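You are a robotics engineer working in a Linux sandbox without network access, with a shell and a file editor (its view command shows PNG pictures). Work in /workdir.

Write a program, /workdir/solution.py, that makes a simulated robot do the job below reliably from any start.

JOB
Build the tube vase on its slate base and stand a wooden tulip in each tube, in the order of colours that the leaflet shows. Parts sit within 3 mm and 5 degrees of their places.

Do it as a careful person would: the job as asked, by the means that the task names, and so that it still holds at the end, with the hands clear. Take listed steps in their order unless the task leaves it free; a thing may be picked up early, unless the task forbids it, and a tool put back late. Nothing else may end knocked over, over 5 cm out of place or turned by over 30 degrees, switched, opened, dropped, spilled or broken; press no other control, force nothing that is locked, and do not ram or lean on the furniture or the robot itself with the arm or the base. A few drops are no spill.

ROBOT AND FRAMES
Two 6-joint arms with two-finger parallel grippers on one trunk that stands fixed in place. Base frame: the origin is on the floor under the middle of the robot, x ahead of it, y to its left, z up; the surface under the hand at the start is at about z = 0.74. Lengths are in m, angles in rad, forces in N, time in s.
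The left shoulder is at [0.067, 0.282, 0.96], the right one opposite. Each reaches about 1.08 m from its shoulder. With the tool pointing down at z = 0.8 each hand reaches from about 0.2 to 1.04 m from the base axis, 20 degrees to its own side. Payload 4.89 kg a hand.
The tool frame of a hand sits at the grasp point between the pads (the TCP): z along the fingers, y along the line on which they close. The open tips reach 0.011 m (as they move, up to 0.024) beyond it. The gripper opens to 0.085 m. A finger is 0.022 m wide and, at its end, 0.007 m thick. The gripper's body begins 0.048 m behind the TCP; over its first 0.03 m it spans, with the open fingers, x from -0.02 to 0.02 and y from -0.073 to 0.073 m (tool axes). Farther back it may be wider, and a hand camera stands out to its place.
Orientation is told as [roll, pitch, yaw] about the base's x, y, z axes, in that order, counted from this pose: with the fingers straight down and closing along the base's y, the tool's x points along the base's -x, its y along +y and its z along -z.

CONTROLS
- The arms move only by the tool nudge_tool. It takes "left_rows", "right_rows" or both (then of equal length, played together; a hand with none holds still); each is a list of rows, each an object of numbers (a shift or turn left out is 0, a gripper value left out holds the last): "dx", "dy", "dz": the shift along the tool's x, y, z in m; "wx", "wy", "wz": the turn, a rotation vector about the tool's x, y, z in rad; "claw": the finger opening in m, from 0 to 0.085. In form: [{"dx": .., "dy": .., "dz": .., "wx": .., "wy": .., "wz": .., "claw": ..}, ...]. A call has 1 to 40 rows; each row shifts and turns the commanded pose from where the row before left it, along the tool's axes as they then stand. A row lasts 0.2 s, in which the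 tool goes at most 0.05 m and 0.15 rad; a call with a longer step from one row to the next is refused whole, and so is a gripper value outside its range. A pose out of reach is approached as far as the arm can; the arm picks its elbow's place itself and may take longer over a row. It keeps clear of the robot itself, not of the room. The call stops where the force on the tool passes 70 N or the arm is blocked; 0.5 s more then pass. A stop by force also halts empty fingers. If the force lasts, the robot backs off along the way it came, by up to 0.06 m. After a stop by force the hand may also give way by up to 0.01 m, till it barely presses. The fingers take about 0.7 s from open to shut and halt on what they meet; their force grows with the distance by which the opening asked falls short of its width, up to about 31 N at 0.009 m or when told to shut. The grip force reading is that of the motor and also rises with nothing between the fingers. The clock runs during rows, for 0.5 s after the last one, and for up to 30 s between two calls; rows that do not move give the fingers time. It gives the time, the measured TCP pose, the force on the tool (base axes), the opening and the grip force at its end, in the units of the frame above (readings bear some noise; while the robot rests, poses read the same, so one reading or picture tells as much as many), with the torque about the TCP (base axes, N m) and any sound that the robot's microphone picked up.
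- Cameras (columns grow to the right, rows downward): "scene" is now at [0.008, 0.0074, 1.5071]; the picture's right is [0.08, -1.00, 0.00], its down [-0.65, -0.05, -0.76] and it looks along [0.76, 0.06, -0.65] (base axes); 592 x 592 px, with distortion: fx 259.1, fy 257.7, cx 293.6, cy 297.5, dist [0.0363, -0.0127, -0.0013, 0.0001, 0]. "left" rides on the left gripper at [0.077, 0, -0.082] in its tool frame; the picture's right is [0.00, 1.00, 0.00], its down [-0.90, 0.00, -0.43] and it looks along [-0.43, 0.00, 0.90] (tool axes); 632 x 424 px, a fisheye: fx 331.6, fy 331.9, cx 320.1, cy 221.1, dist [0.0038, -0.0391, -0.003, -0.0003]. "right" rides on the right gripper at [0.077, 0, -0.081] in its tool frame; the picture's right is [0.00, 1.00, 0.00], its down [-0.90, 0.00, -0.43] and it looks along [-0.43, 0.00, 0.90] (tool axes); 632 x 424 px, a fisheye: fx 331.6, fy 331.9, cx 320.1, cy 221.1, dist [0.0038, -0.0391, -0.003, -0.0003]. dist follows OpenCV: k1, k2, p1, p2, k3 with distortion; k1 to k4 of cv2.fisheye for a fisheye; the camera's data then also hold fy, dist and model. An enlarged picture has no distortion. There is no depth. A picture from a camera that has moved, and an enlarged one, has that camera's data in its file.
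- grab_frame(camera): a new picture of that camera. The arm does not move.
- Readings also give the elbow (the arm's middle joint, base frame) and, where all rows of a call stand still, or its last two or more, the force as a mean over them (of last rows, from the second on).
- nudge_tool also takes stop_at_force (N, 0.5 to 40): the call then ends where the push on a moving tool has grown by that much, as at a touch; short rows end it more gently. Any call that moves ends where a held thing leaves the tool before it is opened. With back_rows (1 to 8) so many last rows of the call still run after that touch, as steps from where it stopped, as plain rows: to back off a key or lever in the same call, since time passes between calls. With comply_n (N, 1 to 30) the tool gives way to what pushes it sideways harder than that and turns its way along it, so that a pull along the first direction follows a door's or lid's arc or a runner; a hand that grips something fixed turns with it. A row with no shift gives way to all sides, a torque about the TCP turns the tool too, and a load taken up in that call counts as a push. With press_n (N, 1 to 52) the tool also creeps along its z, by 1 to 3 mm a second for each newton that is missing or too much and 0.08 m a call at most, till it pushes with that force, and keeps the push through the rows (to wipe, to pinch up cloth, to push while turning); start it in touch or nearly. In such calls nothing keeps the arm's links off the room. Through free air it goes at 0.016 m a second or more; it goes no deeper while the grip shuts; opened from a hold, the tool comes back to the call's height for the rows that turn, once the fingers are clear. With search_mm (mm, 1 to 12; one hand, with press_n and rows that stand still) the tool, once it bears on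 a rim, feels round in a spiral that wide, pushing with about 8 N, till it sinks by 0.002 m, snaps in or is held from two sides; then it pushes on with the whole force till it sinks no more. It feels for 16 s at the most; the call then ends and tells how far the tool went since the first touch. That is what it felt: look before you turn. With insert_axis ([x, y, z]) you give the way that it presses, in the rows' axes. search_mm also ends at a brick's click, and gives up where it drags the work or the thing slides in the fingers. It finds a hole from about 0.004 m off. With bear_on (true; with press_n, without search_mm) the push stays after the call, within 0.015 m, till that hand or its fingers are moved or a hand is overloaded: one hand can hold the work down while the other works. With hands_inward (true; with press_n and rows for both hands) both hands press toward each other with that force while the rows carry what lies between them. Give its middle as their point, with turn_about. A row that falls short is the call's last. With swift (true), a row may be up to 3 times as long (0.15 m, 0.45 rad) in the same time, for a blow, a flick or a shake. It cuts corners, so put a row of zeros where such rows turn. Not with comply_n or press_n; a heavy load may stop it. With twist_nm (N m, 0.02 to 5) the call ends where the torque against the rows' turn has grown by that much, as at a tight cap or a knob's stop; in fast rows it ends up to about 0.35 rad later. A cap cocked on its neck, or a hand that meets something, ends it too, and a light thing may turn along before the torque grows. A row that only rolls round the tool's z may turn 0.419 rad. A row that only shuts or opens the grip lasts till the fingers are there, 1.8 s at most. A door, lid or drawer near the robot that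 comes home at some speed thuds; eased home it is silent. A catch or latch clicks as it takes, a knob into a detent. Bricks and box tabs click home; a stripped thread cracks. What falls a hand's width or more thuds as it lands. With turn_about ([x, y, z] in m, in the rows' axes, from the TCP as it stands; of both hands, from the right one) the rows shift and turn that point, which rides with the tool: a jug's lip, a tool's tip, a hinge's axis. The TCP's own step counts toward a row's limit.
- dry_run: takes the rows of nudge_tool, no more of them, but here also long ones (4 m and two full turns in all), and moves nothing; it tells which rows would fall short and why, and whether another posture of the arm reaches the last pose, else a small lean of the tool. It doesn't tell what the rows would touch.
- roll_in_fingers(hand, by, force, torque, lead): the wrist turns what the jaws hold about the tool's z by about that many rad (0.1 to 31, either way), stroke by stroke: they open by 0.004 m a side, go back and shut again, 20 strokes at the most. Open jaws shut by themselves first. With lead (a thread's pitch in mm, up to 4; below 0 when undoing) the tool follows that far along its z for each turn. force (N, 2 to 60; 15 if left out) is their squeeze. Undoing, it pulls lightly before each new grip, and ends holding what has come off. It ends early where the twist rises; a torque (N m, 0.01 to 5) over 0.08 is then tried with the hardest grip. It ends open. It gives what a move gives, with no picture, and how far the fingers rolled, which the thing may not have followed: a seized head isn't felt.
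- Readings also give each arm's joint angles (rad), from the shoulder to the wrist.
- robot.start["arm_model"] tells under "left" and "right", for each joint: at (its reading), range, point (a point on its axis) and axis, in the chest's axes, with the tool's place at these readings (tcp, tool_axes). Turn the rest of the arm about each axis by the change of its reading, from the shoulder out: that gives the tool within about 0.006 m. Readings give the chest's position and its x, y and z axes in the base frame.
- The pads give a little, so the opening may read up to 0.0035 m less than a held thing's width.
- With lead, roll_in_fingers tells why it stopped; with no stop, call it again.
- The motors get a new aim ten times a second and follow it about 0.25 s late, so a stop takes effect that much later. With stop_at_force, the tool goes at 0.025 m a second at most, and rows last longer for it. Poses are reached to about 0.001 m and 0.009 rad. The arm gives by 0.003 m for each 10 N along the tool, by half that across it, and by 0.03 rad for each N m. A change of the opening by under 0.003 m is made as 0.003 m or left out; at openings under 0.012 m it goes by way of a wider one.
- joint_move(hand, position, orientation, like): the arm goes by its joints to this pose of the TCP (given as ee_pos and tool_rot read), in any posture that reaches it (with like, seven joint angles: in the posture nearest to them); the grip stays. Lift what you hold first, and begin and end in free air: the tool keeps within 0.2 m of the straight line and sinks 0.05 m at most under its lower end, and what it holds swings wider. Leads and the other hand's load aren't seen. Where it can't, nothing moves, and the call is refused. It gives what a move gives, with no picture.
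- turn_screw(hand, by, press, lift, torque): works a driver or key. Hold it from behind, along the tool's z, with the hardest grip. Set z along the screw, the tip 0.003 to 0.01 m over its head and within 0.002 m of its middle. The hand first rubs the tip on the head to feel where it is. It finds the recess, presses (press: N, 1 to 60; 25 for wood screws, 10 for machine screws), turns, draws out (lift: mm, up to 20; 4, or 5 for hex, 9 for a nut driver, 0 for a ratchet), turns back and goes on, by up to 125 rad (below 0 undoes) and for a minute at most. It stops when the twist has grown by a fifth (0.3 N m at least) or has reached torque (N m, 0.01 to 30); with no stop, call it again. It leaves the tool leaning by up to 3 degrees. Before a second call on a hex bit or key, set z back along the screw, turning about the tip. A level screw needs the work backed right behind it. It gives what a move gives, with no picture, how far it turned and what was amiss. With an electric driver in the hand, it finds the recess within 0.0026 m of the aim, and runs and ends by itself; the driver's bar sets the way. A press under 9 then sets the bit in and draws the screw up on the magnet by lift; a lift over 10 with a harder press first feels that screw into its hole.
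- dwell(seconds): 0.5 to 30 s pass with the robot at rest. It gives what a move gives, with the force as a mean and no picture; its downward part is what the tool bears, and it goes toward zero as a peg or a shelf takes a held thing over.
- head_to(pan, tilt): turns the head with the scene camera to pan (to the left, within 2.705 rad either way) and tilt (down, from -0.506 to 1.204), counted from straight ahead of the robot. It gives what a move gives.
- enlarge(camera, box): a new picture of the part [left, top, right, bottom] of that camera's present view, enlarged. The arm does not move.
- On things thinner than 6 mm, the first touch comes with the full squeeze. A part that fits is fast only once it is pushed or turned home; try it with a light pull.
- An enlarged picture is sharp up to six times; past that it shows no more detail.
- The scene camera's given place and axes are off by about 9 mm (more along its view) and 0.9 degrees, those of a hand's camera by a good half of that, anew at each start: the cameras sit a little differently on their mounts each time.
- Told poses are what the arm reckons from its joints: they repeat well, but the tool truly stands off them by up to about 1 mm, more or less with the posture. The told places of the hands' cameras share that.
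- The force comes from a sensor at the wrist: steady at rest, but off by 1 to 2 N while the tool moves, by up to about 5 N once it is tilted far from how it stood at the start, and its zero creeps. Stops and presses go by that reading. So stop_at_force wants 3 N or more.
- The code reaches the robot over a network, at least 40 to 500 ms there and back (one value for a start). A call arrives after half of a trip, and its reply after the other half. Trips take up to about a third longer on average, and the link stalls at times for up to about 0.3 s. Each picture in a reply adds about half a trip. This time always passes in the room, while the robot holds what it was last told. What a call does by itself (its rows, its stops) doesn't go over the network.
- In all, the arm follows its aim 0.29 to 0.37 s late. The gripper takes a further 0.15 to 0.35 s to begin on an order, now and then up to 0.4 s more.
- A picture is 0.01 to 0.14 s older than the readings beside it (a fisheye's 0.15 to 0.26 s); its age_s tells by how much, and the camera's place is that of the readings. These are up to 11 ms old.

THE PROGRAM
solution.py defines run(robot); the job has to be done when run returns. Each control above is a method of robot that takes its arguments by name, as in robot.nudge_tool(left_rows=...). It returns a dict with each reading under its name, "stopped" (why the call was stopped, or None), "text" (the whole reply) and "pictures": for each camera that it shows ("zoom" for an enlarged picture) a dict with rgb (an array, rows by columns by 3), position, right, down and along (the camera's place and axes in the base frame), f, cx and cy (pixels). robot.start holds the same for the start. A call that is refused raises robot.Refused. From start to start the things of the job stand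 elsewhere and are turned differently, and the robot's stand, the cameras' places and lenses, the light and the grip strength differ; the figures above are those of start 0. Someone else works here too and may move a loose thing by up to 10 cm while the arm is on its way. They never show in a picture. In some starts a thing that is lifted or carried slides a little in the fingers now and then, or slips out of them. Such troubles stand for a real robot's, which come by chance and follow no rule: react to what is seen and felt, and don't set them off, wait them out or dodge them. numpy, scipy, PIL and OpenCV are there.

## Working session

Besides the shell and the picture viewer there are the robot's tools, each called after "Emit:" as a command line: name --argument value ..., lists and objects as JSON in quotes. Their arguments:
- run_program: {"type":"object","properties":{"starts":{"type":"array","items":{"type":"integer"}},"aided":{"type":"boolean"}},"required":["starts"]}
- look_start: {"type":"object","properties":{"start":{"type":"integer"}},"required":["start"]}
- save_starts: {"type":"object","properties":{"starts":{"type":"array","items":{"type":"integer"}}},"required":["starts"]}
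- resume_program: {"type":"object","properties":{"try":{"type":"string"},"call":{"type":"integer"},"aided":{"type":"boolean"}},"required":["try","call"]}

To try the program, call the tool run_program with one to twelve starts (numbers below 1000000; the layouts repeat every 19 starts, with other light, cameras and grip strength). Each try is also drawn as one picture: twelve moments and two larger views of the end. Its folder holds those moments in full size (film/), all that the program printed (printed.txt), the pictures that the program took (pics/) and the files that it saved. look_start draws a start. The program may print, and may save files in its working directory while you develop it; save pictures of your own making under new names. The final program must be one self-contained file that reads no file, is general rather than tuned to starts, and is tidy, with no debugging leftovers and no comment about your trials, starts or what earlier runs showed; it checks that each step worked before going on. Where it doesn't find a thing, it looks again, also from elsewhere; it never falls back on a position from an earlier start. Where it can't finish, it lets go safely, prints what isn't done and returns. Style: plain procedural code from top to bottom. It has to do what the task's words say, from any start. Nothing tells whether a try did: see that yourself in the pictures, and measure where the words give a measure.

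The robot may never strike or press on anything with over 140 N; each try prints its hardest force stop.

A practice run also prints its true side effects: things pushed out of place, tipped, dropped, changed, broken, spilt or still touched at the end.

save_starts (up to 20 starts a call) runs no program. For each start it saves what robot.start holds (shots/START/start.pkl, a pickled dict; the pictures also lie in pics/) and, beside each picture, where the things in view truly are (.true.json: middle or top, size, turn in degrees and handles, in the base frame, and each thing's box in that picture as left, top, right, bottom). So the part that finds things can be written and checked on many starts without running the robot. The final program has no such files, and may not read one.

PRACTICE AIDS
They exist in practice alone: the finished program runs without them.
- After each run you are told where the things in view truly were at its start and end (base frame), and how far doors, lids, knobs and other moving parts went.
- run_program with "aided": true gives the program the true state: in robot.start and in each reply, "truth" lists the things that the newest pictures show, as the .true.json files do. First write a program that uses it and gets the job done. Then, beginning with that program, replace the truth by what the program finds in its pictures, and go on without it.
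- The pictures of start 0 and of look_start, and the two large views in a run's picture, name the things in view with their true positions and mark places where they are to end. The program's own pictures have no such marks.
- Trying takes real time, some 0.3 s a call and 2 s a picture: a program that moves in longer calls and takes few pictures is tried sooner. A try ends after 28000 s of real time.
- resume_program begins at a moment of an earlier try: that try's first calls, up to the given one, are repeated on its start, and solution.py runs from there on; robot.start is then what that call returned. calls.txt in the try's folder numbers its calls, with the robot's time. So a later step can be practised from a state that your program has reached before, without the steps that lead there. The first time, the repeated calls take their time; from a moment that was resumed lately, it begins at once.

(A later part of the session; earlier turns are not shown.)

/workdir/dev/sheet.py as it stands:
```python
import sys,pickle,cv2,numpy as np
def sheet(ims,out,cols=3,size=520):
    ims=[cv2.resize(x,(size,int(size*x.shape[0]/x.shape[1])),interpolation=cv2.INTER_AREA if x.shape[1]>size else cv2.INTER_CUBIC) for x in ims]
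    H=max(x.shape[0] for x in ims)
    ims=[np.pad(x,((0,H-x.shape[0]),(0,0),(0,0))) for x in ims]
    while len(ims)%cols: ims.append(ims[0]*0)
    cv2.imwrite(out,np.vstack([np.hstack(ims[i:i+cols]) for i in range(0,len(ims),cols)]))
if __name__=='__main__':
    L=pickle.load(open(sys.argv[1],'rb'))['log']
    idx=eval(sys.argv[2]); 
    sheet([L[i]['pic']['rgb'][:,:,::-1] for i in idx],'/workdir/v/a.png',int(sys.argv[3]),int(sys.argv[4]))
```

View /workdir/runs/019_start0/film.png

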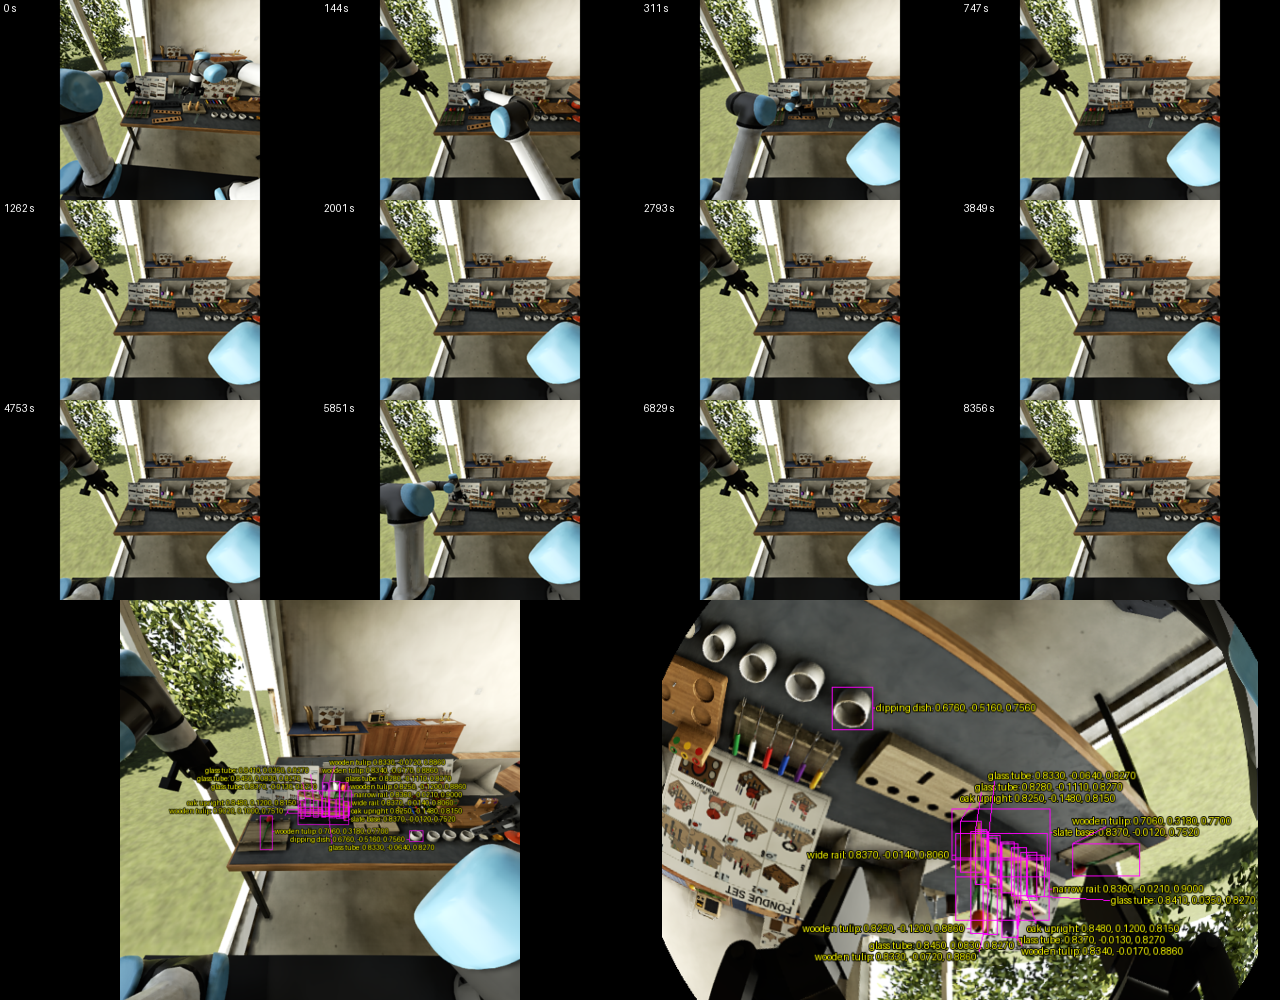

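```bash
cd /workdir && sed -n 300,540p runs/019_start0/log.txt | grep -v -E ": force$|snapshot" | cut -c1-230
```

```text
#491    there tube 0.1315 [0.24 0.22 0.15 1] [86 44 90 19]
#497 gap 0.024 30.6 [1 -0.8 -0.7]
   #498 t=736 stopped in row 5 (right hand): the held thing left the tool; the commanded pose is now the measured one
#498 TROUBLE the right hand was stopped: stopped in row 5 (right hand): the held thing left the tool; the commanded pose is now the measured one
#505 spot slate [-0.2403 -0.029 0.04 -0.005 -0.0062 1.51] E(-1.4 1.3 0.3 tilt 0)
#505    there vase 0.2014 [0.31 0.3 0.29 0] [980 1915 1226 0]
#508 seated tube 1 [0.1841 0.433 0.3387] 0.2299 E(-1.2 1.0 0.6 tilt 0)
#508    there tube 0.1725 [0.33 0.22 0.2 0.6] [18 54 258 60]
#511 seated tube 3 [0.1213 0.0647 0.3751] 0.3517 E(-0.9 1.5 0.7 tilt 0)
#511    there tube 0.1515 [0.32 0.2 0.19 0.6] [18 55 258 60]
#514 seated tube 4 [0.4442 0.3693 0.3655] 0.2167 E(-0.9 1.5 0.7 tilt 0)
#514    there tube 0.1604 [0.32 0.21 0.18 0.69] [18 53 258 60]
#517 seated tube 2 [-1.656 1.304 -7.203] 0.1169 E(1.2 -46.3 -6.9 tilt 0)
#520 seated tube 2 [1.654 -0.7657 -1.415] 0.2815 E(9.3 -95.6 -1.1 tilt 0)
#520    there tube -0.02514 [-0.02 0.03 0.03 0.07] [13 50 172 60]
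#523 spot tube 5 [-0.1527 0.1753 0.0694 -0.026 -0.0213 0] E(-0.4 1.9 0.6 tilt 0)
#523    there tube 0.08024 [0.19 0.13 0.2 0.87] [258 132 270 60]
#526 spot tulip 1 [-0.0031 -0.0138 0.0568 -0 0.0154 0.3634] E(-1.2 2.5 -0.5 tilt 90)
#526    there tulip 0.1259 [0.17 0.2 0.22 0.98] [114 175 131 167]
#529 spot tulip 2 [-0.2158 0.0695 0.0253 0 0.0099 -1.393] E(-0.7 2.7 -1.1 tilt 90)
#529    there tulip 0.1281 [0.15 0.2 0.17 0.98] [114 177 171 169]
#532 spot tulip 3 [-0.0379 -0.0631 0.05 0 0.0097 -0.9713] E(-1.4 2.5 -0.7 tilt 90)
#532    there tulip 0.124 [0.16 0.19 0.22 0.98] [114 181 120 172]
#535 spot tulip 4 [-0.8171 -0.0877 0.0923 -0.0001 0.0056 -1.283] E(-0.8 2.7 -0.4 tilt 90)
#535    there tulip 0.1178 [0.17 0.19 0.22 0.98] [114 211 181 193]
#538 spot tulip 5 [-0.6293 -0.0582 -0.0137 -0.0001 -0.0008 -0.0175] E(-1.2 2.6 -1.8 tilt 90)
#538    there tulip 0.09394 [0.13 0.16 0.2 0.96] [114 188 120 176]
#543 leads tube ((0.55 E(-0.2 2.1 0.8 tilt 0)) (0.55 E(-0.2 2.2 0.8 tilt 0)) (0.55 E(-0.2 2.2 0.8 tilt 0)) (0.55 E(-0.2 2.2 0.9 tilt 0)) (0.2 E(64.6 3.3 -48.4 tilt 0)) (0.2 E(62.8 -1.7 -11.3 tilt 0)) (0.19 E(53.5 -31.3 -7.7 tilt 0
#550 examined tube [1.009 -0.107 0.8095] [-0.0004 -0.0013 1] 0.4607 E(0.3 2.0 0.5 tilt 0)
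#550    there tube 0.1887 [0.21 0.24 0.25 0.99] [312 176 360 74]
#550 plan 0.5121 (tube 2 right) ([0.0011 -0.7004 0] -0.0004862)
#552 spot tube 2 [0.0917 -0.6481 -0.0014 0.0001 -0.0047 -0] E(-0.4 1.9 0.5 tilt 0)
#552    there tube 0.1744 [0.2 0.22 0.2 0.95] [86 44 90 18]
#557 spot tube 2 [-0.3048 0.3877 0.019 -0.0041 -0.004 -0] E(0.0 2.2 0.5 tilt 0)
#557    there tube 0.1826 [0.24 0.23 0.21 1] [86 44 90 19]
#563 gap 0.0235 31.1 [0.5 -1 -0.7]
#567 hold tube 2 [1.46 0.4838 0.5451 -1.987 11.74 0.0517] [0.6513 0.5664] E(0.2 0.9 0.1 tilt 1) E(0.9 1.3 0.7 tilt 1)
#567    there tube 0.1453 [0.22 0.24 0.17 0.86] [225 104 74 60]
#567 place 0.4879 ([0.553 -0.4555 0] 0.8789)
#568 watch 1.39 [0.6916 0.1528 1.034] ([-0.5646 -0.8253 0] 6.227e-18)
#571   side [-0.2043 0.3562 -0.9302] 0.8202
#571 hold tube 2 [-1.012 -0.3698 0.6286 -1.728 -8.194 -0.0296] [0.39 0.3391] E(-0.9 1.6 1.3 tilt 1) E(-0.9 1.0 2.0 tilt 1)
#571    there tube 0.05353 [0.2 0.1 0.13 0.9] [172 88 98 40]
#574 vase [0.3541 0.4773 -0.0431 -0.0563 -0.0566 -0.8883] E(-1.0 1.8 0.2 tilt 0)
#574    there vase 0.1139 [0.2 0.25 0.22 0] [235 923 517 0]
#576   side [-0.1252 -0.3378 -1.004] 0.837
#576 hold tube 2 [0.6523 0.2504 0.1899 -1.358 1.8 -0.0067] [0.3572 0.3087] E(-0.6 0.9 1.5 tilt 1) E(-0.4 1.4 1.7 tilt 1)
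#576    there tube 0.06058 [0.2 0.12 0.08 0.89] [172 88 101 40]
#582 lowered [-0.7758 0.0736] [0.1378 1.109 6.257] [1.9 -0.3 0] True
#584   side [0.3459 -0.8134 -1.41] 0.869
#584 hold tube 2 [0.6174 0.2004 -0.5914 -0.2375 10.5 0.007] [0.4385 0.3813] E(0.1 1.0 2.0 tilt 1) E(-0.0 1.1 1.4 tilt 1)
#584    there tube 0.1354 [0.18 0.19 0.19 0.38] [4 36 95 40]
#584 misfit 0.6473 1.068 0.008354
#589 seated tube 2 [-0.0694 -0.7284 -0.0371] 0.2313 E(-0.5 1.5 0.2 tilt 0)
#589    there tube 0.1617 [0.29 0.22 0.18 0.5] [8 43 258 58]
#589 plan 0.5795 (tube 5 right) ([-0.4951 -0.495 0] -0.7854)
#592 spot tube 5 [0.6142 -0.1179 -0.0043 -0.0113 0.0089 -0] E(0.3 1.7 0.6 tilt 0)
#592    there tube 0.08311 [0.14 0.13 0.16 0.72] [86 44 90 18]
#597 spot tube 5 [0.1384 -0.1359 0.0193 -0.0014 0.0103 -0] E(0.4 1.6 0.6 tilt 0)
#597    there tube 0.1082 [0.18 0.16 0.14 0.93] [86 44 90 19]
#603 gap 0.0231 30.9 [-0.1 -1.4 0.2]
#607 hold tube 5 [1.774 0.3246 0.6013 -3.658 13.99 0.056] [0.3627 0.3154] E(-0.1 0.7 0.3 tilt 1) E(0.6 0.1 0.9 tilt 1)
#607    there tube 0.09313 [0.19 0.14 0.11 0.51] [172 88 73 60]
#607 place 0.4729 ([0.6519 -0.296 0] 1.139)
#609 watch 1.451 [0.6634 0.0639 1.061] ([-0.2955 -0.9553 0] 1.261e-17)
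#612   side [-0.0932 -0.6175 -1.408] 0.838
#612 hold tube 5 [-0.374 -0.1412 -0.5686 -0.6455 -60.82 0.0213] [0.3885 0.379] E(-2.0 -1.3 2.6 tilt 4) E(-0.4 1.7 2.2 tilt 4)
#612    there tube 0.0553 [0.24 0.11 0.1 0.93] [172 88 95 40]
#615 vase [-0.1081 -0.1748 -0.0679 -0.0429 -0.1386 0.0897] E(-1.1 1.6 0.2 tilt 0)
#615    there vase 0.1086 [0.2 0.23 0.28 0] [316 879 465 0]
#617   side [-0.0279 -0.4471 -1.093] 0.8395
#617 hold tube 5 [-1.052 0.1212 -0.3707 0.3525 -11.97 0.0016] [0.378 0.3287] E(-0.4 1.8 1.5 tilt 1) E(-0.6 1.6 1.1 tilt 1)
#617    there tube 0.08066 [0.18 0.16 0.1 0.81] [172 88 93 40]
#623 lowered [0.1151 0.1611] [1.466 1.359 8.92] [1.5 -0.6 0.6] True
#625   side [-0.0535 -0.2672 -1.08] 0.84
#625 hold tube 5 [0.2708 0.1877 -0.0311 -0.2559 4.327 -0.0003] [0.3411 0.2966] E(-0.4 1.4 1.5 tilt 0) E(-0.6 1.4 1.5 tilt 0)
#625    there tube 0.06843 [0.29 0.23 0.09 0.27] [3 25 90 40]
#625 misfit 1.147 1.326 0.007193
#630 seated tube 5 [0.8362 -0.0752 0.1721] 0.21 E(-0.4 1.3 0.4 tilt 0)
#630    there tube 0.1585 [0.3 0.24 0.18 0.43] [9 37 258 57]
#630 plan 0.8095 (tulip 3 left) ([-0.0056 0.2208 0] 0.02539)
#633 spot tulip 3 [-0.1734 -0.3092 0.0042 -0 -0.0013 -0.2203] E(-1.6 2.2 -0.7 tilt 90)
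#633    there tulip 0.1151 [0.15 0.19 0.21 1] [38 74 66 67]
#638 spot tulip 3 [0.4404 0.0799 0.0039 0 -0.0005 -0.8055] E(-1.2 2.3 -0.7 tilt 90)
#638    there tulip 0.1239 [0.24 0.19 0.24 1] [16 74 34 64]
#644 gap 0.0077 31 [-1.1 -1.6 -1]
#648 hold tulip 3 [-0.1308 0.5409 1.501 0.0033 6.179 0.1529] [0.7484 0.6638] E(-1.2 0.5 -0.5 tilt 90) E(-1.3 1.0 1.1 tilt 90)
#648    there tulip 0.1157 [0.22 0.19 -0.15 0.98] [86 99 4 129]
#648 place 0.5569 ([0.1271 -1.356 0] 0.09339)
#649 astray 0.003526 0.006191
#649 watch 1.679 [0.7541 -0.2954 1.142] ([0.9738 0.2272 0] 1.8)
#652   side [0.647 -0.0145 0.2162] 0.5896
#652 hold tulip 3 [1.177 0.5052 2.29 0.6371 -0.8189 0.006] [0.6133 0.5333] E(-1.5 1.6 -1.6 tilt 1) E(-0.4 2.2 0.7 tilt 1)
#652    there tulip 0.1671 [0.25 0.24 0.34 0.88] [50 109 14 110]
#654 vase [0.4916 0.4322 -0.0021 0.013 -0.0646 0.0625] E(-0.7 2.1 0.2 tilt 0)
#654    there vase 0.1137 [0.2 0.28 0.28 0] [125 426 290 0]
#656   side [0.223 -0.4682 0.0725] 0.6154
#656 hold tulip 3 [-0.0217 -0.1845 2.12 -0.0269 -1.129 -0.0004] [0.661 0.5748] E(0.4 2.3 0.5 tilt 0) E(0.4 2.1 2.6 tilt 0)
#656    there tulip 0.1981 [0.27 0.27 0.42 0.9] [50 108 37 116]
#661 lowered [-1.974 0.2064] [2.279 -1.284 2.636] [1.5 -0.5 1.3] False
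#663   side [0.26 -0.2397 0.1235] 0.8314
#663 hold tulip 3 [-0.2138 -0.1419 -0.8031 0.1232 0.7938 -0.0007] [0.5121 0.4453] E(0.2 1.7 2.9 tilt 0) E(0.0 1.5 2.1 tilt 0)
#663    there tulip 0.06536 [0.12 0.14 0.4 0.81] [6 70 66 76]
#663 misfit 2.585 -1.277 0.003356
#668 seated tulip 3 [1.264 6.228 0.9393] 0.9016 E(-0.2 4.3 -0.4 tilt 2)
#668    there tulip 0.09945 [0.12 0.17 0.25 0.78] [4 147 198 109]
#668 plan 0.6397 (tulip 2 left) ([-0.0105 0.3713 0] 0.02834)
#670 astray 0.003011 0.007208
#671 spot tulip 2 [-0.1492 0.6176 0.0026 0 -0.0008 -0.1295] E(-0.9 3.3 -1.1 tilt 90)
#671    there tulip 0.1283 [0.15 0.2 0.24 1] [38 74 66 67]
#676 spot tulip 2 [-0.2058 -1.053 0.0046 -0 0.0001 -3.942] E(-1.0 2.1 -1.1 tilt 90)
#676    there tulip 0.03901 [0.16 0.17 0.08 1] [38 74 20 67]
#682 gap 0.0077 31 [-0.4 -0.4 -1.4]
#686 hold tulip 2 [0.168 1.074 0.953 -0.0053 7.583 0.7845] [0.7514 0.6534] E(-1.2 1.0 -0.8 tilt 90) E(-1.1 2.1 0.2 tilt 90)
#686    there tulip 0.1212 [0.17 0.19 0.2 0.95] [92 106 40 128]
#686 place 0.5466 ([-0.5039 -1.099 0] -0.4307)
#687 watch 1.185 [0.7744 -0.2186 1.053] ([0.7833 -0.6216 0] 1.107e-17)
#690   side [-0.3447 -0.877 -0.7344] 0.5521
#690 hold tulip 2 [0.8697 0.1427 2.584 0.4388 32.43 -0.036] [0.5973 0.5271] E(0.3 2.0 -1.1 tilt 2) E(0.9 1.9 1.5 tilt 2)
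#690    there tulip 0.1581 [0.26 0.23 0.4 0.82] [54 114 66 116]
#692 vase [-0.2053 -1.112 -0.0116 0.0105 -0.0295 1.226] E(-0.8 0.9 0.2 tilt 0)
#692    there vase 0.18 [0.29 0.32 0.27 0] [399 568 328 0]
#694   side [-0.0695 0.305 -0.5478] 0.6844
#694 hold tulip 2 [0.1473 0.0506 2.312 0.1711 8.674 0.0024] [0.5725 0.4979] E(0.9 1.9 1.3 tilt 0) E(1.0 1.9 3.6 tilt 0)
#694    there tulip 0.1773 [0.18 0.25 0.38 0.87] [54 114 66 117]
#699 lowered [1.004 -0.2554] [1.82 1.064 5.976] [2.3 -1 1.3] False
#701   side [0.0649 -0.1052 -0.1196] 0.7921
#701 hold tulip 2 [-0.663 -0.414 -2.351 -0.138 4.426 -0.0007] [0.3305 0.2874] E(0.7 2.0 3.9 tilt 1) E(-0.1 1.9 1.5 tilt 1)
#701    there tulip 0.08144 [0.08 0.15 0.16 0.72] [16 77 66 80]
#701 misfit 0.554 1.084 0.003881
#706 seated tulip 2 [-0.3748 -4.874 1.073] 4.507 E(0.3 1.7 0.4 tilt 4)
#706    there tulip 0.1054 [0.11 0.18 0.16 0.82] [9 148 198 114]
#706 plan 1.208 (tulip 5 left) ([0.2396 0.3815 0] 0.07586)
#709 spot tulip 5 [2.5 1.072 0.0028 0 -0.0006 7.155] E(1.3 2.9 -1.8 tilt 90)
#709    there tulip 0.1031 [0.06 0.17 0.31 1] [38 70 34 67]
#714 spot tulip 5 [-2.937 -0.7722 0.0032 -0 0.0004 -9.181] E(-1.6 1.9 -1.8 tilt 90)
#714    there tulip 0.03782 [0.15 0.17 0.08 1] [34 74 17 67]
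#720 gap 0.0077 31.1 [-1 -0.3 -1.6]
#724 hold tulip 5 [-0.1653 0.314 2.975 -0.0084 4.37 0.9244] [0.7857 0.6835] E(-1.8 1.5 -2.0 tilt 90) E(-2.0 1.8 1.1 tilt 90)
#724    there tulip 0.1058 [0.23 0.18 0 0.94] [92 124 0 141]
#724 place 0.6007 ([-0.5013 -1.096 0] -0.4288)
#725 watch 1.175 [0.7711 -0.1724 1.052] ([0.7833 -0.6216 0] 1.107e-17)
#728   side [-0.4572 -0.2914 -0.643] 0.6032
#728 hold tulip 5 [1.243 0.0755 3.098 0.523 5.167 -0.0051] [0.5469 0.4672] E(0.1 2.3 -2.2 tilt 0) E(1.2 1.9 1.0 tilt 0)
#728    there tulip 0.1546 [0.18 0.22 0.39 0.9] [56 113 66 116]
#730 vase [-0.2516 -0.2151 -0.0393 -0.0106 -0.034 -0.4807] E(-1.1 0.7 0.1 tilt 0)
#730    there vase 0.169 [0.3 0.3 0.26 0] [386 568 329 0]
#732   side [-0.0833 0.1211 -0.3277] 0.6819
#732 hold tulip 5 [0.3045 0.1131 1.829 0.2834 -5.797 0.0014] [0.5041 0.4383] E(1.5 1.1 0.7 tilt 1) E(1.9 1.1 2.5 tilt 1)
#732    there tulip 0.124 [0.16 0.19 0.39 0.95] [56 113 66 117]
#735 lowered [0.0076 -0.0037] [0.0925 0.4393 0.8258] [1.5 -1.5 1.2] False
#737   side [0.231 0.1854 -0.3833] 0.7852
#737 hold tulip 5 [-1.076 -0.6596 -0.4537 -0.1952 3.865 0.0129] [0.409 0.3556] E(0.9 1.7 3.2 tilt 0) E(-0.4 1.6 2.7 tilt 0)
#737    there tulip 0.1092 [0.07 0.18 0.26 0.71] [16 68 66 83]
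#737 misfit 1.812 0.4703 0.004683
#742 seated tulip 5 [1.404 -0.688 1.261] 2.859 E(-0.1 1.2 0.7 tilt 3)
#742    there tulip 0.0814 [0.06 0.15 0.24 0.79] [12 148 198 114]
#742 plan 0.6974 (tulip 4 left) ([-0.0067 0.2208 0] 0.03032)
#745 spot tulip 4 [0.2324 0.6064 0.0042 -0 -0.0002 -9.944] E(-0.6 2.1 -0.4 tilt 90)
#745    there tulip 0.0831 [0.12 0.15 0.22 1] [38 74 66 67]
#750 spot tulip 4 [0.3893 0.1582 0.0037 -0 -0.0002 3.18] E(-0.2 2.3 -0.4 tilt 90)
#750    there tulip 0.1295 [0.22 0.2 0.29 1] [16 74 34 63]
#756 gap 0.0077 30.6 [-0.7 -0.2 -0.6]
#760 hold tulip 4 [-0.6146 0.7812 0.8461 0.0003 2.307 -0.0427] [0.7996 0.6953] E(-0.7 0.7 -0.7 tilt 90) E(-1.3 1.4 0.1 tilt 90)
#760    there tulip 0.107 [0.23 0.18 0.31 0.95] [86 106 66 133]
#760 place 0.6577 ([-0.2261 -1.337 0] -0.1675)
#761 watch 1.42 [0.7783 -0.1614 1.142] ([0.7833 -0.6216 0] 0.9)
#764   side [0.6411 -0.4997 -0.5688] 0.265
#764 hold tulip 4 [-1.46 -0.233 2.714 0.1458 -12.93 0.0043] [0.092 0.074] E(-34.4 6.8 -31.2 tilt 77) E(-35.8 6.8 -28.5 tilt 77)
#764    there tulip -0.1408 [0.02 0.03 0.04 0.28] [50 96 33 112]
#767 far hold [46.7 0.7761 23.27 -5.214 1364 4.063] [0.14 0.11 0.07 0.08 0.07 0.05 0.06 0.05 0.05 0.1 0.19 0.08 0.07] E(1.1 1.6 0.1 tilt 77)
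#767    there tulip 0.1041 [0.05 0.17 0.33 0.81] [26 144 128 145]
#767 TROUBLE the tulip 4 does not lie in the fingers as it should
#771 rests [inf inf inf inf inf inf inf inf inf inf inf inf]
#771 put down tulip 4 2 [0.8414 0.0415 0.77] [0.9653 -0.1545 0.2103] ([-0.2216 -1.342 0] -0.1667) 0.3722
#773 put [-2.1 1.1 157.9] [1.7 -0.5 1]
   #775 t=1204 heard: thud
#776 astray 0.005272 0.007616
#779 spot slate [3.039 -3.716 0.0052 -0.0008 0.0006 -6.268] E(-22.7 8.3 0.1 tilt 0)
#779    there vase -0.08261 [0.03 -0 0.01 0] [968 1905 1225 0]
#779    there slate -0.08539 [0.09 -0.02 -0.01 0] [184 491 211 0]
#784 leads vase ((0.19 E(-0.7 0.5 -0.5 tilt 0)) (0.18 E(-0.8 0.4 -0.5 tilt 0)) (0.17 E(-0.6 0.5 -0.6 tilt 0)) (0.06 E(2.7 4.4 24.6 tilt 0)) (0.03 E(101.2 -102.6 49.9 tilt 0)) (0.02 E(25.9 -41.6 42.9 tilt 0)) (0.02 E(37.8 -77.5 9.0
#790 examined vase [0.8369 -0.012 0.8087] [0.0202 -0.0053 0.9998] 0.1422 E(-1.3 0.3 -0.3 tilt 0)
#790    there vase 0.0562 [0.15 0.14 0.19 0] [1121 2250 1437 0]
#793 seated tulip 5 [3.963 5.335 1.604] 4.787 E(0.5 1.5 1.1 tilt 5)
#793    there tulip 0.07374 [0.19 0.14 0.18 0.71] [14 174 165 133]
#796 seated tulip 2 [-5.492 -0.5153 -1.415] 5.504 E(3.5 6.8 -2.1 tilt 8)
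#796    there tulip -0.03791 [0.14 0.03 0.09 0.42] [22 150 130 123]
#799 seated tulip 3 [-4.639 -7.046 -2.765] 4.787 E(7.5 8.6 -3.3 tilt 4)
#799    there tulip 0.01728 [0.26 0.11 0.15 0.44] [13 109 132 92]
#802 seated tulip 2 [-5.056 -0.085 -1.768] 5.428 E(3.5 6.7 -2.4 tilt 8)
#802    there tulip -0.03418 [0.13 0.04 0.09 0.42] [22 150 129 122]
#805 spot tulip 1 [-0.062 0.9902 -0.0107 -0.0001 -0.0002 2.495] E(-1.3 2.6 -0.5 tilt 90)
#805    there tulip 0.105 [0.13 0.17 0.2 0.98] [114 174 143 167]
#808 spot tulip 4 [-2.399 3.619 0.0033 0 -0.0028 0.3095] E(-62.4 -54.6 19.0 tilt 87)
#808    there tulip -0.3222 [0 0.01 0.02 0.1] [114 108 35 123]
#813 leads tulip ((0.13 E(94.7 -19.3 -3.3 tilt 87)) (0.1 E(98.3 -12.9 -105.9 tilt 8)) (0.1 E(105.4 -14.8 -79.4 tilt 8)) (0.1 E(-8.6 3.2 5.0 tilt 8)) (0.1 E(186.3 -40.9 -140.3 tilt 8)) (0.09 E(184.9 -30.7 -133.9 tilt 8)) (0.09 E(92
#816 astray 0.004356 0.00824
#819 examined tulip [0.9962 0.0755 0.7509] [-0.4477 -0.8771 0.1737] 0.04408 E(94.2 -24.5 -0.1 tilt 87)
#824 leads tulip ((0.14 E(89.1 -16.9 4.7 tilt 87)) (0.11 E(92.4 -13.0 -74.6 tilt 8)) (0.11 E(-6.2 2.3 2.8 tilt 8)) (0.1 E(163.4 -30.9 -132.6 tilt 4)) (0.09 E(183.8 -38.8 -135.8 tilt 8)) (0.09 E(109.7 -0.3 -76.6 tilt 8)) (0.08 E(90
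#830 examined tulip [0.9887 0.0794 0.7582] [-0.4969 -0.8372 0.2285] 0.05249 E(86.7 -20.6 7.2 tilt 87)
#835 leads tulip ((0.11 E(-4.9 2.5 1.5 tilt 8)) (0.07 E(-196.1 -274.4 -30.4 tilt 90)) (0.07 E(-323.5 14.3 -146.2 tilt 5)) (0.07 E(-113.3 -62.2 -139.1 tilt 4)) (0.07 E(-203.9 -281.4 -10.4 tilt 90)) (0.07 E(-315.7 -33.4 -145.3 tilt 
#840 leads tulip ((0.11 E(240.6 -199.8 -7.9 tilt 87)) (0.1 E(157.4 -199.0 11.2 tilt 87)) (0.09 E(307.1 -57.7 -109.0 tilt 8)) (0.08 E(205.7 -14.3 -104.8 tilt 8)) (0.08 E(149.0 -190.6 12.3 tilt 87)) (0.08 E(262.3 -199.1 -0.1 tilt 87
#845 leads tulip ((0.17 E(131.4 -236.1 -100.2 tilt 4)) (0.13 E(194.1 -316.4 -137.7 tilt 4)) (0.11 E(128.6 -377.5 -137.7 tilt 4)) (0.11 E(64.0 -330.6 -85.5 tilt 4)) (0.11 E(130.9 -371.1 -139.2 tilt 4)) (0.09 E(129.7 -374.3 -139.7 t
#852 examined tulip [0.9552 -0.3549 0.7865] [-0.5886 0.6927 0.4167] 0.08587 E(130.2 -234.9 -99.5 tilt 4)
#859 examined tulip [1.021 -0.4367 0.7475] [-0.9928 0.0616 0.1023] 0.05493 E(196.1 -316.7 -138.5 tilt 4)
#864 leads tulip ((0.17 E(25.2 -127.5 -23.6 tilt 90)) (0.16 E(44.8 -127.3 -23.6 tilt 90)) (0.15 E(48.7 -127.2 -23.6 tilt 90)) (0.1 E(-4.2 -127.3 -24.7 tilt 90)) (0.1 E(-5.8 -127.2 -20.6 tilt 90)) (0.09 E(5.4 -138.0 -18.6 tilt 90))
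#870 examined tulip [0.7282 0.1904 0.7468] [0.9997 0.0247 0.0003] 0.1348 E(22.2 -127.6 -23.2 tilt 90)
#870    there tulip -0.4069 [0.14 0.24 0 0.01] [112 296 245 262]
#876 examined tulip [0.7485 0.1909 0.7465] [0.9997 0.0243 -0.0051] 0.1328 E(42.5 -127.1 -23.5 tilt 90)
#876    there tulip -0.4093 [0.14 0.23 0.01 0.01] [112 296 232 262]
#881 leads tulip ((0.13 E(-64.8 -356.2 -129.6 tilt 4)) (0.13 E(-125.4 -374.0 -140.7 tilt 4)) (0.13 E(-125.0 -370.7 -137.9 tilt 4)) (0.12 E(-14.5 -358.7 -139.3 tilt 4)) (0.12 E(-14.9 -358.6 -138.9 tilt 4)) (0.11 E(-21.6 -354.5 -133
#888 examined tulip [0.7641 -0.4771 0.7554] [-0.9196 -0.3165 0.2326] 0.04809 E(-60.9 -357.1 -130.6 tilt 4)
#895 examined tulip [0.704 -0.4923 0.7461] [0.9961 -0.0735 0.0493] 0.04641 E(-121.0 -372.3 -139.9 tilt 4)
#900 leads tulip ((0.18 E(29.7 -127.5 -23.8 tilt 90)) (0.17 E(-39.3 -129.1 -23.7 tilt 90)) (0.17 E(-39.2 -129.0 -23.8 tilt 90)) (0.11 E(-1.2 -124.2 -26.5 tilt 90)) (0.1 E(0.7 -132.3 -18.4 tilt 90)) (0.1 E(-5.0 -131.4 -22.1 tilt 90
#906 examined tulip [0.7304 0.1903 0.7471] [0.9997 0.0229 -0.0023] 0.1279 E(24.4 -127.7 -22.9 tilt 90)
#906    there tulip -0.4098 [0.12 0.24 0 0.01] [108 296 244 262]
#912 examined tulip [0.6704 0.189 0.7469] [-0.9997 -0.024 0.0025] 0.1264 E(-35.6 -129.0 -23.1 tilt 90)
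#912    there tulip -0.408 [0.13 0.22 0.01 0.01] [152 296 258 268]
#917 leads tulip ((0.14 E(241.6 -166.7 -147.7 tilt 4)) (0.14 E(226.0 -188.4 -127.3 tilt 4)) (0.12 E(240.7 -198.3 -136.3 tilt 4)) (0.12 E(260.2 -317.9 -136.8 tilt 4)) (0.11 E(238.2 -168.6 -139.0 tilt 4)) (0.1 E(135.2 -376.7 -142.5 
#920 astray 0.003231 0.007943
#923 examined tulip [1.073 -0.287 0.7334] [0.2488 -0.9503 -0.187] 0.07324 E(247.6 -167.0 -152.6 tilt 4)
#930 examined tulip [1.052 -0.3056 0.7569] [-0.3052 -0.8858 0.3496] 0.04693 E(226.8 -185.6 -129.1 tilt 4)
#935 leads tulip ((0.16 E(252.1 47.1 -12.4 tilt 90)) (0.1 E(233.6 142.8 19.6 tilt 87)) (0.1 E(8.0 169.9 3.8 tilt 87)) (0.1 E(9.5 169.5 1.4 tilt 87)) (0.1 E(279.8 174.7 14.1 tilt 87)) (0.09 E(231.6 245.3 18.8 tilt 87)) (0.09 E(187.
#939 examined tulip [0.9559 0.3633 0.7583] [-0.5419 -0.7892 0.289] 0.1338 E(249.9 45.3 -11.7 tilt 90)
#939    there tulip -0.3873 [0.12 0.18 0.02 0.03] [152 296 182 268]
#939 TROUBLE the tulip 2 cannot be found
#943 spot slate [1.087 0.1357 0.0843 0.0154 0.0661 -3.026] E(-0.4 0.4 0.5 tilt 0)
#943    there vase 0.08512 [0.18 0.18 0.19 0] [975 1980 1193 0]
#946 seated tulip 5 [2.104 3.973 1.224] 4.045 E(1.2 1.3 0.9 tilt 5)
#946    there tulip 0.07027 [0.16 0.14 0.25 0.7] [16 174 198 137]
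#949 seated tulip 3 [2.401 0.3694 -2.513] 2.449 E(7.4 7.8 -2.7 tilt 4)
```

```bash
cd /workdir && grep -n -E "seated tulip|there tulip|TROUBLE|lose|examined tulip" runs/019_start39/log.txt | sed -n 1,200p | grep -A1 -E "seated|TROUBLE" | cut -c1-200 | head -70; echo; sed -n 200,240p runs/019_start83/log.txt | cut -c1-200
```

```text
305:#499 seated tulip 4 [-2.004 -5.973 1.963] 4.482 E(0.3 0.2 0.6 tilt 4)
306:#499    there tulip 0.1102 [0.1 0.18 0.3 0.81] [20 146 198 113]
--
332:#537 seated tulip 1 [-0.2062 -5.296 2.733] 3.595 E(-0.5 0.0 1.5 tilt 4)
333:#537    there tulip 0.07098 [0.04 0.14 0.11 0.68] [37 172 198 133]
--
358:#575 seated tulip 5 [-8.916 -4.031 1.705] 5.696 E(-0.4 -0.3 0.1 tilt 4)
359:#575    there tulip 0.0566 [0.07 0.13 0.28 0.69] [18 167 165 134]
--
384:#613 seated tulip 3 [-1.896 -4.992 1.373] 4.262 E(-0.2 0.6 0.0 tilt 4)
385:#613    there tulip 0.09864 [0.19 0.17 0.23 0.7] [12 156 174 118]
--
410:#651 seated tulip 2 [0.4418 -1.157 2.381] 1.944 E(0.1 -0.4 0.3 tilt 2)
411:#651    there tulip 0.08183 [0.03 0.15 0.31 0.54] [26 173 168 127]
414:#661 seated tulip 2 [2.293 0.3172 1.529] 1.619 E(-0.3 0.2 0.1 tilt 2)
415:#661    there tulip 0.08384 [0.21 0.15 0.26 0.64] [11 173 166 129]
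416:#664 seated tulip 3 [-0.5695 -5.047 0.4563] 4.716 E(-0.2 0.9 -0.3 tilt 4)
417:#664    there tulip 0.1111 [0.21 0.18 0.22 0.72] [17 173 174 135]
418:#667 seated tulip 5 [-4.67 -3.122 1.068] 5.03 E(0.7 0.3 0.2 tilt 4)
419:#667    there tulip 0.09594 [0.19 0.17 0.21 0.76] [21 170 166 138]
420:#670 seated tulip 1 [-2.947 -8.519 2.998] 0.6184 E(-9.4 -9.2 2.6 tilt 4)
421:#670    there tulip -0.00949 [0.07 0.13 0.14 0.41] [65 142 107 111]
422:#673 seated tulip 4 [-15.87 -6.242 3.846] 6.552 E(-7.8 1.0 2.7 tilt 4)
423:#673    there tulip -0.03846 [0.09 0.08 0.25 0.38] [80 148 132 124]
424:#676 seated tulip 4 [-15.91 -6.334 3.639] 6.616 E(-7.7 1.0 2.5 tilt 4)
425:#676    there tulip -0.03816 [0.09 0.08 0.25 0.38] [81 148 132 125]
426:#679 seated tulip 1 [-4.007 -11.34 3.307] 3.289 E(-7.3 -6.6 2.7 tilt 4)
427:#679    there tulip -0.004537 [-0 0.13 0.14 0.42] [65 140 132 109]
--
455:#790 TROUBLE the tulip 1 cannot be found
458:#797 seated tulip 2 [1.744 0.3443 1.046] 1.882 E(0.1 0.2 -0.2 tilt 2)
459:#797    there tulip 0.08802 [0.14 0.16 0.27 0.66] [14 168 166 129]
460:#800 seated tulip 3 [-0.9709 -5.149 0.1943] 4.852 E(-0.1 1.0 -0.4 tilt 4)
461:#800    there tulip 0.1107 [0.15 0.18 0.22 0.73] [17 173 172 136]
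462:#803 seated tulip 5 [-4.271 -2.769 0.8962] 4.867 E(0.9 0.3 0.3 tilt 4)
463:#803    there tulip 0.1036 [0.18 0.17 0.17 0.78] [21 170 198 138]
464:#806 seated tulip 4 [-14.8 -6.494 3.663] 6.231 E(-7.8 0.9 2.8 tilt 4)
465:#806    there tulip -0.05668 [0.05 0.1 0.22 0.36] [75 148 132 124]
466:#809 seated tulip 1 [-4.03 -11.13 2.737] 3.23 E(-7.2 -6.6 2.4 tilt 4)
467:#809    there tulip -0.006188 [-0.01 0.13 0.13 0.41] [67 136 132 109]
--
496:#934 TROUBLE the tulip 1 cannot be found
499:#941 seated tulip 2 [1.095 0.8553 1.301] 1.899 E(-0.5 0.4 0.3 tilt 2)
500:#941    there tulip 0.08176 [0.12 0.15 0.27 0.66] [14 168 166 129]
501:#944 seated tulip 3 [-0.6412 -5.019 0.3783] 4.753 E(-0.4 0.9 0.0 tilt 4)
502:#944    there tulip 0.1109 [0.21 0.18 0.22 0.73] [17 173 174 136]
503:#947 seated tulip 5 [-4.983 -3.505 0.5643] 5.346 E(0.6 0.3 0.1 tilt 4)
504:#947    there tulip 0.09498 [0.18 0.16 0.15 0.78] [22 173 198 138]
505:#950 seated tulip 4 [-15.58 -7.303 1.822] 7.46 E(-6.4 1.1 0.9 tilt 4)
506:#950    there tulip 0.0349 [0.06 0.1 0.23 0.46] [43 139 132 122]
507:#953 seated tulip 1 [-3.098 -7.655 0.664] 0.1642 E(-9.1 -9.4 0.8 tilt 4)
508:#953    there tulip -0.03881 [0.21 0.15 0.07 0.38] [22 134 105 110]
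--
536:#1086 TROUBLE the tulip 1 cannot be found
539:#1093 seated tulip 4 [-14.87 -7.114 2.763] 7.16 E(-6.4 1.2 1.9 tilt 4)
540:#1093    there tulip 0.02449 [0.07 0.1 0.24 0.44] [75 142 132 120]
541:#1096 seated tulip 2 [2.448 0.7715 1.431] 1.568 E(-0.0 0.3 0.4 tilt 2)
542:#1096    there tulip 0.08634 [0.14 0.16 0.26 0.65] [12 170 166 129]
543:#1099 seated tulip 3 [-0.5255 -5.008 0.3205] 4.786 E(-0.1 1.0 -0.1 tilt 4)
544:#1099    there tulip 0.1102 [0.22 0.18 0.21 0.73] [17 173 175 136]
545:#1102 seated tulip 5 [-4.641 -3.165 0.3956] 5.135 E(0.8 0.2 -0.0 tilt 4)
546:#1102    there tulip 0.09639 [0.17 0.17 0.17 0.78] [22 173 198 138]
547:#1105 seated tulip 1 [-3.776 -11 2.835] 3.194 E(-7.3 -6.6 2.7 tilt 4)
548:#1105    there tulip -0.006081 [-0 0.13 0.12 0.41] [66 138 110 110]
--
570:#1201 TROUBLE the tulip 1 cannot be found
573:#1208 seated tulip 4 [-14.78 -7.185 2.261] 7.259 E(-6.0 1.0 1.3 tilt 4)
574:#1208    there tulip 0.03023 [0.02 0.1 0.24 0.46] [57 140 132 120]
575:#1211 seated tulip 2 [2.721 0.7436 1.278] 1.58 E(0.1 0.2 0.3 tilt 2)
576:#1211    there tulip 0.08718 [0.17 0.16 0.27 0.65] [11 167 166 129]

#332 hold tube 1 [-0.6271 -0.4365 0.1601 -0.0348 11.73 0.0023] [0.3496 0.304] E(0.5 0.3 0.6 tilt 1) E(-0.1 -1.0 0.8 tilt 1)
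#332    there tube 0.0987 [0.29 0.15 0.15 0.37] [3 34 90 40]
#332 misfit 0.9765 1.37 0.009082
#337 seated tube 1 [1.666 -1.323 0.3746] 0.3698 E(1.3 -0.9 -0.2 tilt 0)
#337    there tube 0.1045 [0.31 0.15 0.15 0.38] [9 43 258 58]
#337 snapshot
#337 plan 0.4688 (tube 3 right) ([0.1812 -0.6761 0] 0.2618)
#340 spot tube 3 [0.3257 0.4634 -0.015 0.005 -0.014 0] E(1.3 -0.5 -0.3 tilt 0)
#340    there tube -0.00365 [0.07 0.05 0.14 0.93] [86 44 90 18]
#340 TROUBLE the tube 3 is no longer where it was
#346 spot slate [0.2167 -1.352 0.503 -0.0362 -0.0017 -2.542] E(1.3 -1.0 -0.1 tilt 0)
#346    there vase 0.1693 [0.28 0.25 0.27 0] [1128 2034 1220 0]
#349 seated tube 1 [0.1896 -0.0743 1.201] 0.03927 E(0.6 -1.1 1.1 tilt 0)
#349    there tube 0.1355 [0.24 0.19 0.16 0.49] [24 57 258 60]
#352 seated tube 2 [0.2993 0.5073 0.4612] 0.07577 E(0.6 -1.5 0.4 tilt 0)
#352    there tube 0.1196 [0.27 0.17 0.16 0.54] [24 59 258 60]
#355 seated tube 4 [0.1274 0.1149 0.8679] 0.4426 E(1.1 -0.9 0.8 tilt 0)
#355    there tube 0.1227 [0.26 0.19 0.14 0.59] [25 60 258 60]
#358 spot tube 3 [0.0116 -0.2363 0.0488 0.0001 -0.014 -0] E(1.0 -1.2 -0.2 tilt 0)
#358    there tube 0.07317 [0.15 0.12 0.18 0.91] [258 132 270 60]
#361 spot tube 5 [-0.1512 -0.1615 -0.0037 -0.0069 -0.0118 0] E(0.8 -1.2 -0.3 tilt 0)
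#361    there tube 0.08136 [0.12 0.13 0.17 0.54] [258 132 239 60]
#364 spot tulip 1 [-0.6891 -0.1564 0.0018 0 -0.0107 7.913] E(1.8 0.8 -1.4 tilt 90)
#364    there tulip 0.09034 [0.13 0.16 0.19 0.97] [114 162 126 158]
#367 spot tulip 2 [-0.0818 -0.1166 -0.0134 0 -0.0026 13.17] E(0.8 0.5 -0.6 tilt 90)
#367    there tulip 0.08831 [0.14 0.16 0.19 0.98] [114 172 120 165]
#370 spot tulip 3 [0.5725 0.1625 0.0208 0.0002 -0.0109 8.15] E(1.5 0.2 -1.1 tilt 90)
#370    there tulip 0.09501 [0.13 0.17 0.16 0.97] [111 177 186 169]
#373 spot tulip 4 [-0.3839 -0.2587 -0.0118 0.0001 -0.0037 12.8] E(1.4 0.5 -0.6 tilt 90)
#373    there tulip 0.1046 [0.13 0.17 0.16 0.97] [114 181 120 171]
#376 spot tulip 5 [-2.38 0.431 -0.0113 -0 -0.0029 19.22] E(1.2 1.0 -1.4 tilt 90)
#376    there tulip 0.1026 [0.13 0.19 0.14 0.98] [114 157 174 157]
#376 snapshot
#376 plan 0.4691 (tube 5 right) ([0.35 -0.6062 0] 0.5236)
#378 spot tube 5 [-0.1002 0.697 -0.018 0.0087 -0.0122 -0] E(0.7 -0.5 -0.3 tilt 0)
#378    there tube 0.02548 [0.07 0.08 0.18 0.35] [86 44 90 18]
#383 spot tube 5 [0.4278 0.2255 -0.0043 0.0035 -0.0002 0] E(1.1 -0.3 -0.3 tilt 0)
#383    there tube 0.03886 [0.08 0.09 0.2 0.73] [86 44 90 19]
#389 gap 0.0241 32.9 [1 2.5 0.9]
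#393 hold tube 5 [-1.06 -0.5565 0.4921 -0.7562 -0.5792 0.0036] [0.4471 0.3888] E(1.1 0.9 0.3 tilt 0) E(0.5 -0.2 0.8 tilt 0)
#393    there tube 0.05241 [0.14 0.1 0.11 0.39] [258 126 98 60]
```

```bash
cd /workdir && cat dev/show3.py dev/load.py dev/truthstate.py; cat dev/resume.sh; ls runs/019_start0 | head -30; du -sh runs/* | sort -h | tail -5; df -h /workdir | tail -1
```

```text
# show3.py RUN "[calls]" cols size : pictures straight from the recording (works for resumed runs too)
from load import *
from sheet import sheet
log=pickle.load(open(f'/workdir/runs/{sys.argv[1]}/rec.pkl','rb')); ims=[]
for c in eval(sys.argv[2]):
    r=fat(log[c][2])['pictures']
    if 'zoom' not in r: continue
    im=r['zoom']['rgb'][:,:,::-1].copy(); cv2.putText(im,'%d %s'%(c,log[c][1]['camera'][0]),(5,25),0,0.8,(0,255,255),2); ims.append(im)
sheet(ims,'../v/a.png',int(sys.argv[3]),int(sys.argv[4]))
import glob,os,sys,pickle,json,cv2,numpy as np
def source(): return ''.join(open(f).read() for f in sorted(glob.glob('/workdir/src/*.py'))+['/workdir/dev/log.py'])
def module():
    import types
    open('/tmp/sol_src.py','w').write(source())
    m=types.ModuleType('sol'); exec(compile(source(),'/tmp/sol_src.py','exec'),m.__dict__); m.ECHO=True; return m
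def prep(m,pic,cam,cover=None):
    pic.update(camera=cam,told=m.told_pose(pic),cover=cover or [])
    pic['image']=cv2.GaussianBlur(pic['rgb'].astype(np.float32),(0,0),0.7); return pic
def draw(m,pic,items,scale=1,cover=()):
    im=cv2.resize(pic['rgb'][:,:,::-1].copy(),None,fx=scale,fy=scale,interpolation=cv2.INTER_CUBIC)
    for kind,pose in items:
        P,_=m.visible_edges(pic,kind,pose,cover)
        for u,v in (m.to_pixels(pic,P)+0.5)*scale-0.5: cv2.circle(im,(int(u*16),int(v*16)),10,(255,0,255),-1,cv2.LINE_AA,4)
    return im
def fat(r):
    r=dict(r); r['pictures']={k:{a:(cv2.imdecode(b,1) if a=='rgb' else b) for a,b in v.items()} for k,v in r.get('pictures',{}).items()}; return r
class End(BaseException): pass
class Replay:
    class Refused(Exception): pass
    def __init__(s,run,stop=None):
        s.log=pickle.load(open(f'/workdir/runs/{run}/rec.pkl','rb')); s.start=fat(s.log[0][2]); s.i=0; s.stop=stop
    def __getattr__(s,name):
        def call(**kw):
            s.i+=1
            if s.i>=len(s.log) or s.log[s.i][0]!=name or (s.stop and s.i>=s.stop): raise End(f'call {s.i}: {name}')
            return fat(s.log[s.i][2])
        return call
def pictures(m,run,limit=9999,only=None):
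    """all enlarged pictures of a run, prepared as photograph() does, with the call number"""
    rp=Replay(run); m.begin(rp); out=[]
    for i,(name,kw,r) in enumerate(rp.log):
        if 'left_ee_pos' in r: m.state['readings']=r
        if i>limit: break
        if name=="enlarge" and (only is None or i in only):
            p=prep(m,fat(r)['pictures']['zoom'],kw['camera'],m.covering_boxes(kw['camera'])); p['call']=i; p['truth']=r.get('truth')
            if kw['camera']!='scene': p['tool']=p['told']@m.inverse(m.state['mount'][kw['camera']]); p['gap']=m.finger_gap(kw['camera'])
            out.append(p)
    return out
from load import *
def setup(m,k):
    class R: pass
    r=R(); r.start=pickle.load(open(f'/workdir/shots/{k}/start.pkl','rb')); m.begin(r)
    T=[]
    for c in ('scene','left','right'):
        for t in json.load(open(f'/workdir/shots/{k}/pics/000_{c}.true.json'))['things']:
            if not any(t['name']==u['name'] and t['centre']==u['centre'] for u in T): T.append(t)
    get=lambda n:[t for t in T if t['name']==n]
    P=lambda t,h:m.shift(*t['centre'])@m.turn(z=np.radians((t['yaw']+180)%180-90))@m.shift(z=-h)
    for n,k2,h in (('slate base','slate',.012),('wide rail','wide rail',.006),('narrow rail','narrow rail',.006)): m.note(k2,k2,P(get(n)[0],h))
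    ups=sorted(get('oak upright'),key=lambda t:-t['centre'][1])
    for n,t in zip(m.UPRIGHTS,ups): m.note(n,'upright',P(t,.0505))
    b=m.pose_of(m.UPRIGHTS[0])@m.shift(0.032,-0.06,-0.032); m.note('block','block',b)
    for n,t in zip(m.TUBES,get('glass tube')): m.note(n,'tube',m.shift(*t['centre'])@m.shift(z=-.069))
    for n,t in zip(m.TULIPS,get('wooden tulip')):
        h=np.radians((t['yaw']+180)%180-90); m.note(n,'tulip',m.shift(*t['centre'])@m.lying((-0.1245*np.cos(h),-0.1245*np.sin(h),-0.0005),h))
    rest=(get('tulip rest') or [{'centre':list(np.median([t['centre'] for t in get('wooden tulip')] or [[0.7,0.32,0]],axis=0)[:2])+[0.756],'yaw':-90}])[0]; m.note('rest','rest',P(rest,.016)); m.state['left bound']=max(m.state['left bound'],rest['centre'][1]+0.26)
    m.note('leaflet','leaflet',m.shift(*m.pose_of('slate')[:3,3]+(0.13,0.2,0)))
    m.set_backdrop(); m.state['keep over']=0.0; m.set_slate(m.pose_of('slate'))
    return len(get('glass tube')),len(get('wooden tulip')),len(ups)
# usage: resume.sh RUN CALL [extra.py]
cd /workdir; sh dev/build.sh; [ -n "$3" ] && cat $3 >> solution.py
python - "$1" "$2" <<'P'
import sys,base64
open('/workdir/solution.py','a').write('\nSNAP = %r\n'%base64.b64encode(open(f'/workdir/runs/{sys.argv[1]}/snap_{sys.argv[2]}.pkl','rb').read()).decode())
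P
calls.txt
film
film.png
log.txt
pics
printed.txt
rec.pkl
snap_142.pkl
snap_181.pkl
snap_219.pkl
snap_299.pkl
snap_334.pkl
snap_374.pkl
snap_444.pkl
snap_483.pkl
snap_550.pkl
snap_589.pkl
snap_61.pkl
snap_630.pkl
snap_668.pkl
snap_706.pkl
snap_742.pkl
snap_99.pkl
solution.py
state.pkl
310M	runs/019_start44
352M	runs/019_start83
462M	runs/018_start39
940M	runs/019_start39
1.9G	runs/019_start0
/dev/vda        252G   11G   71G  14% /
```

```bash
cd /workdir/dev && OMP_NUM_THREADS=1 timeout 570 python show3.py 019_start0 "[745,750,758,759,760,763,764,765,766,767,777,778,779]" 4 400
```

```text
(no output)
```

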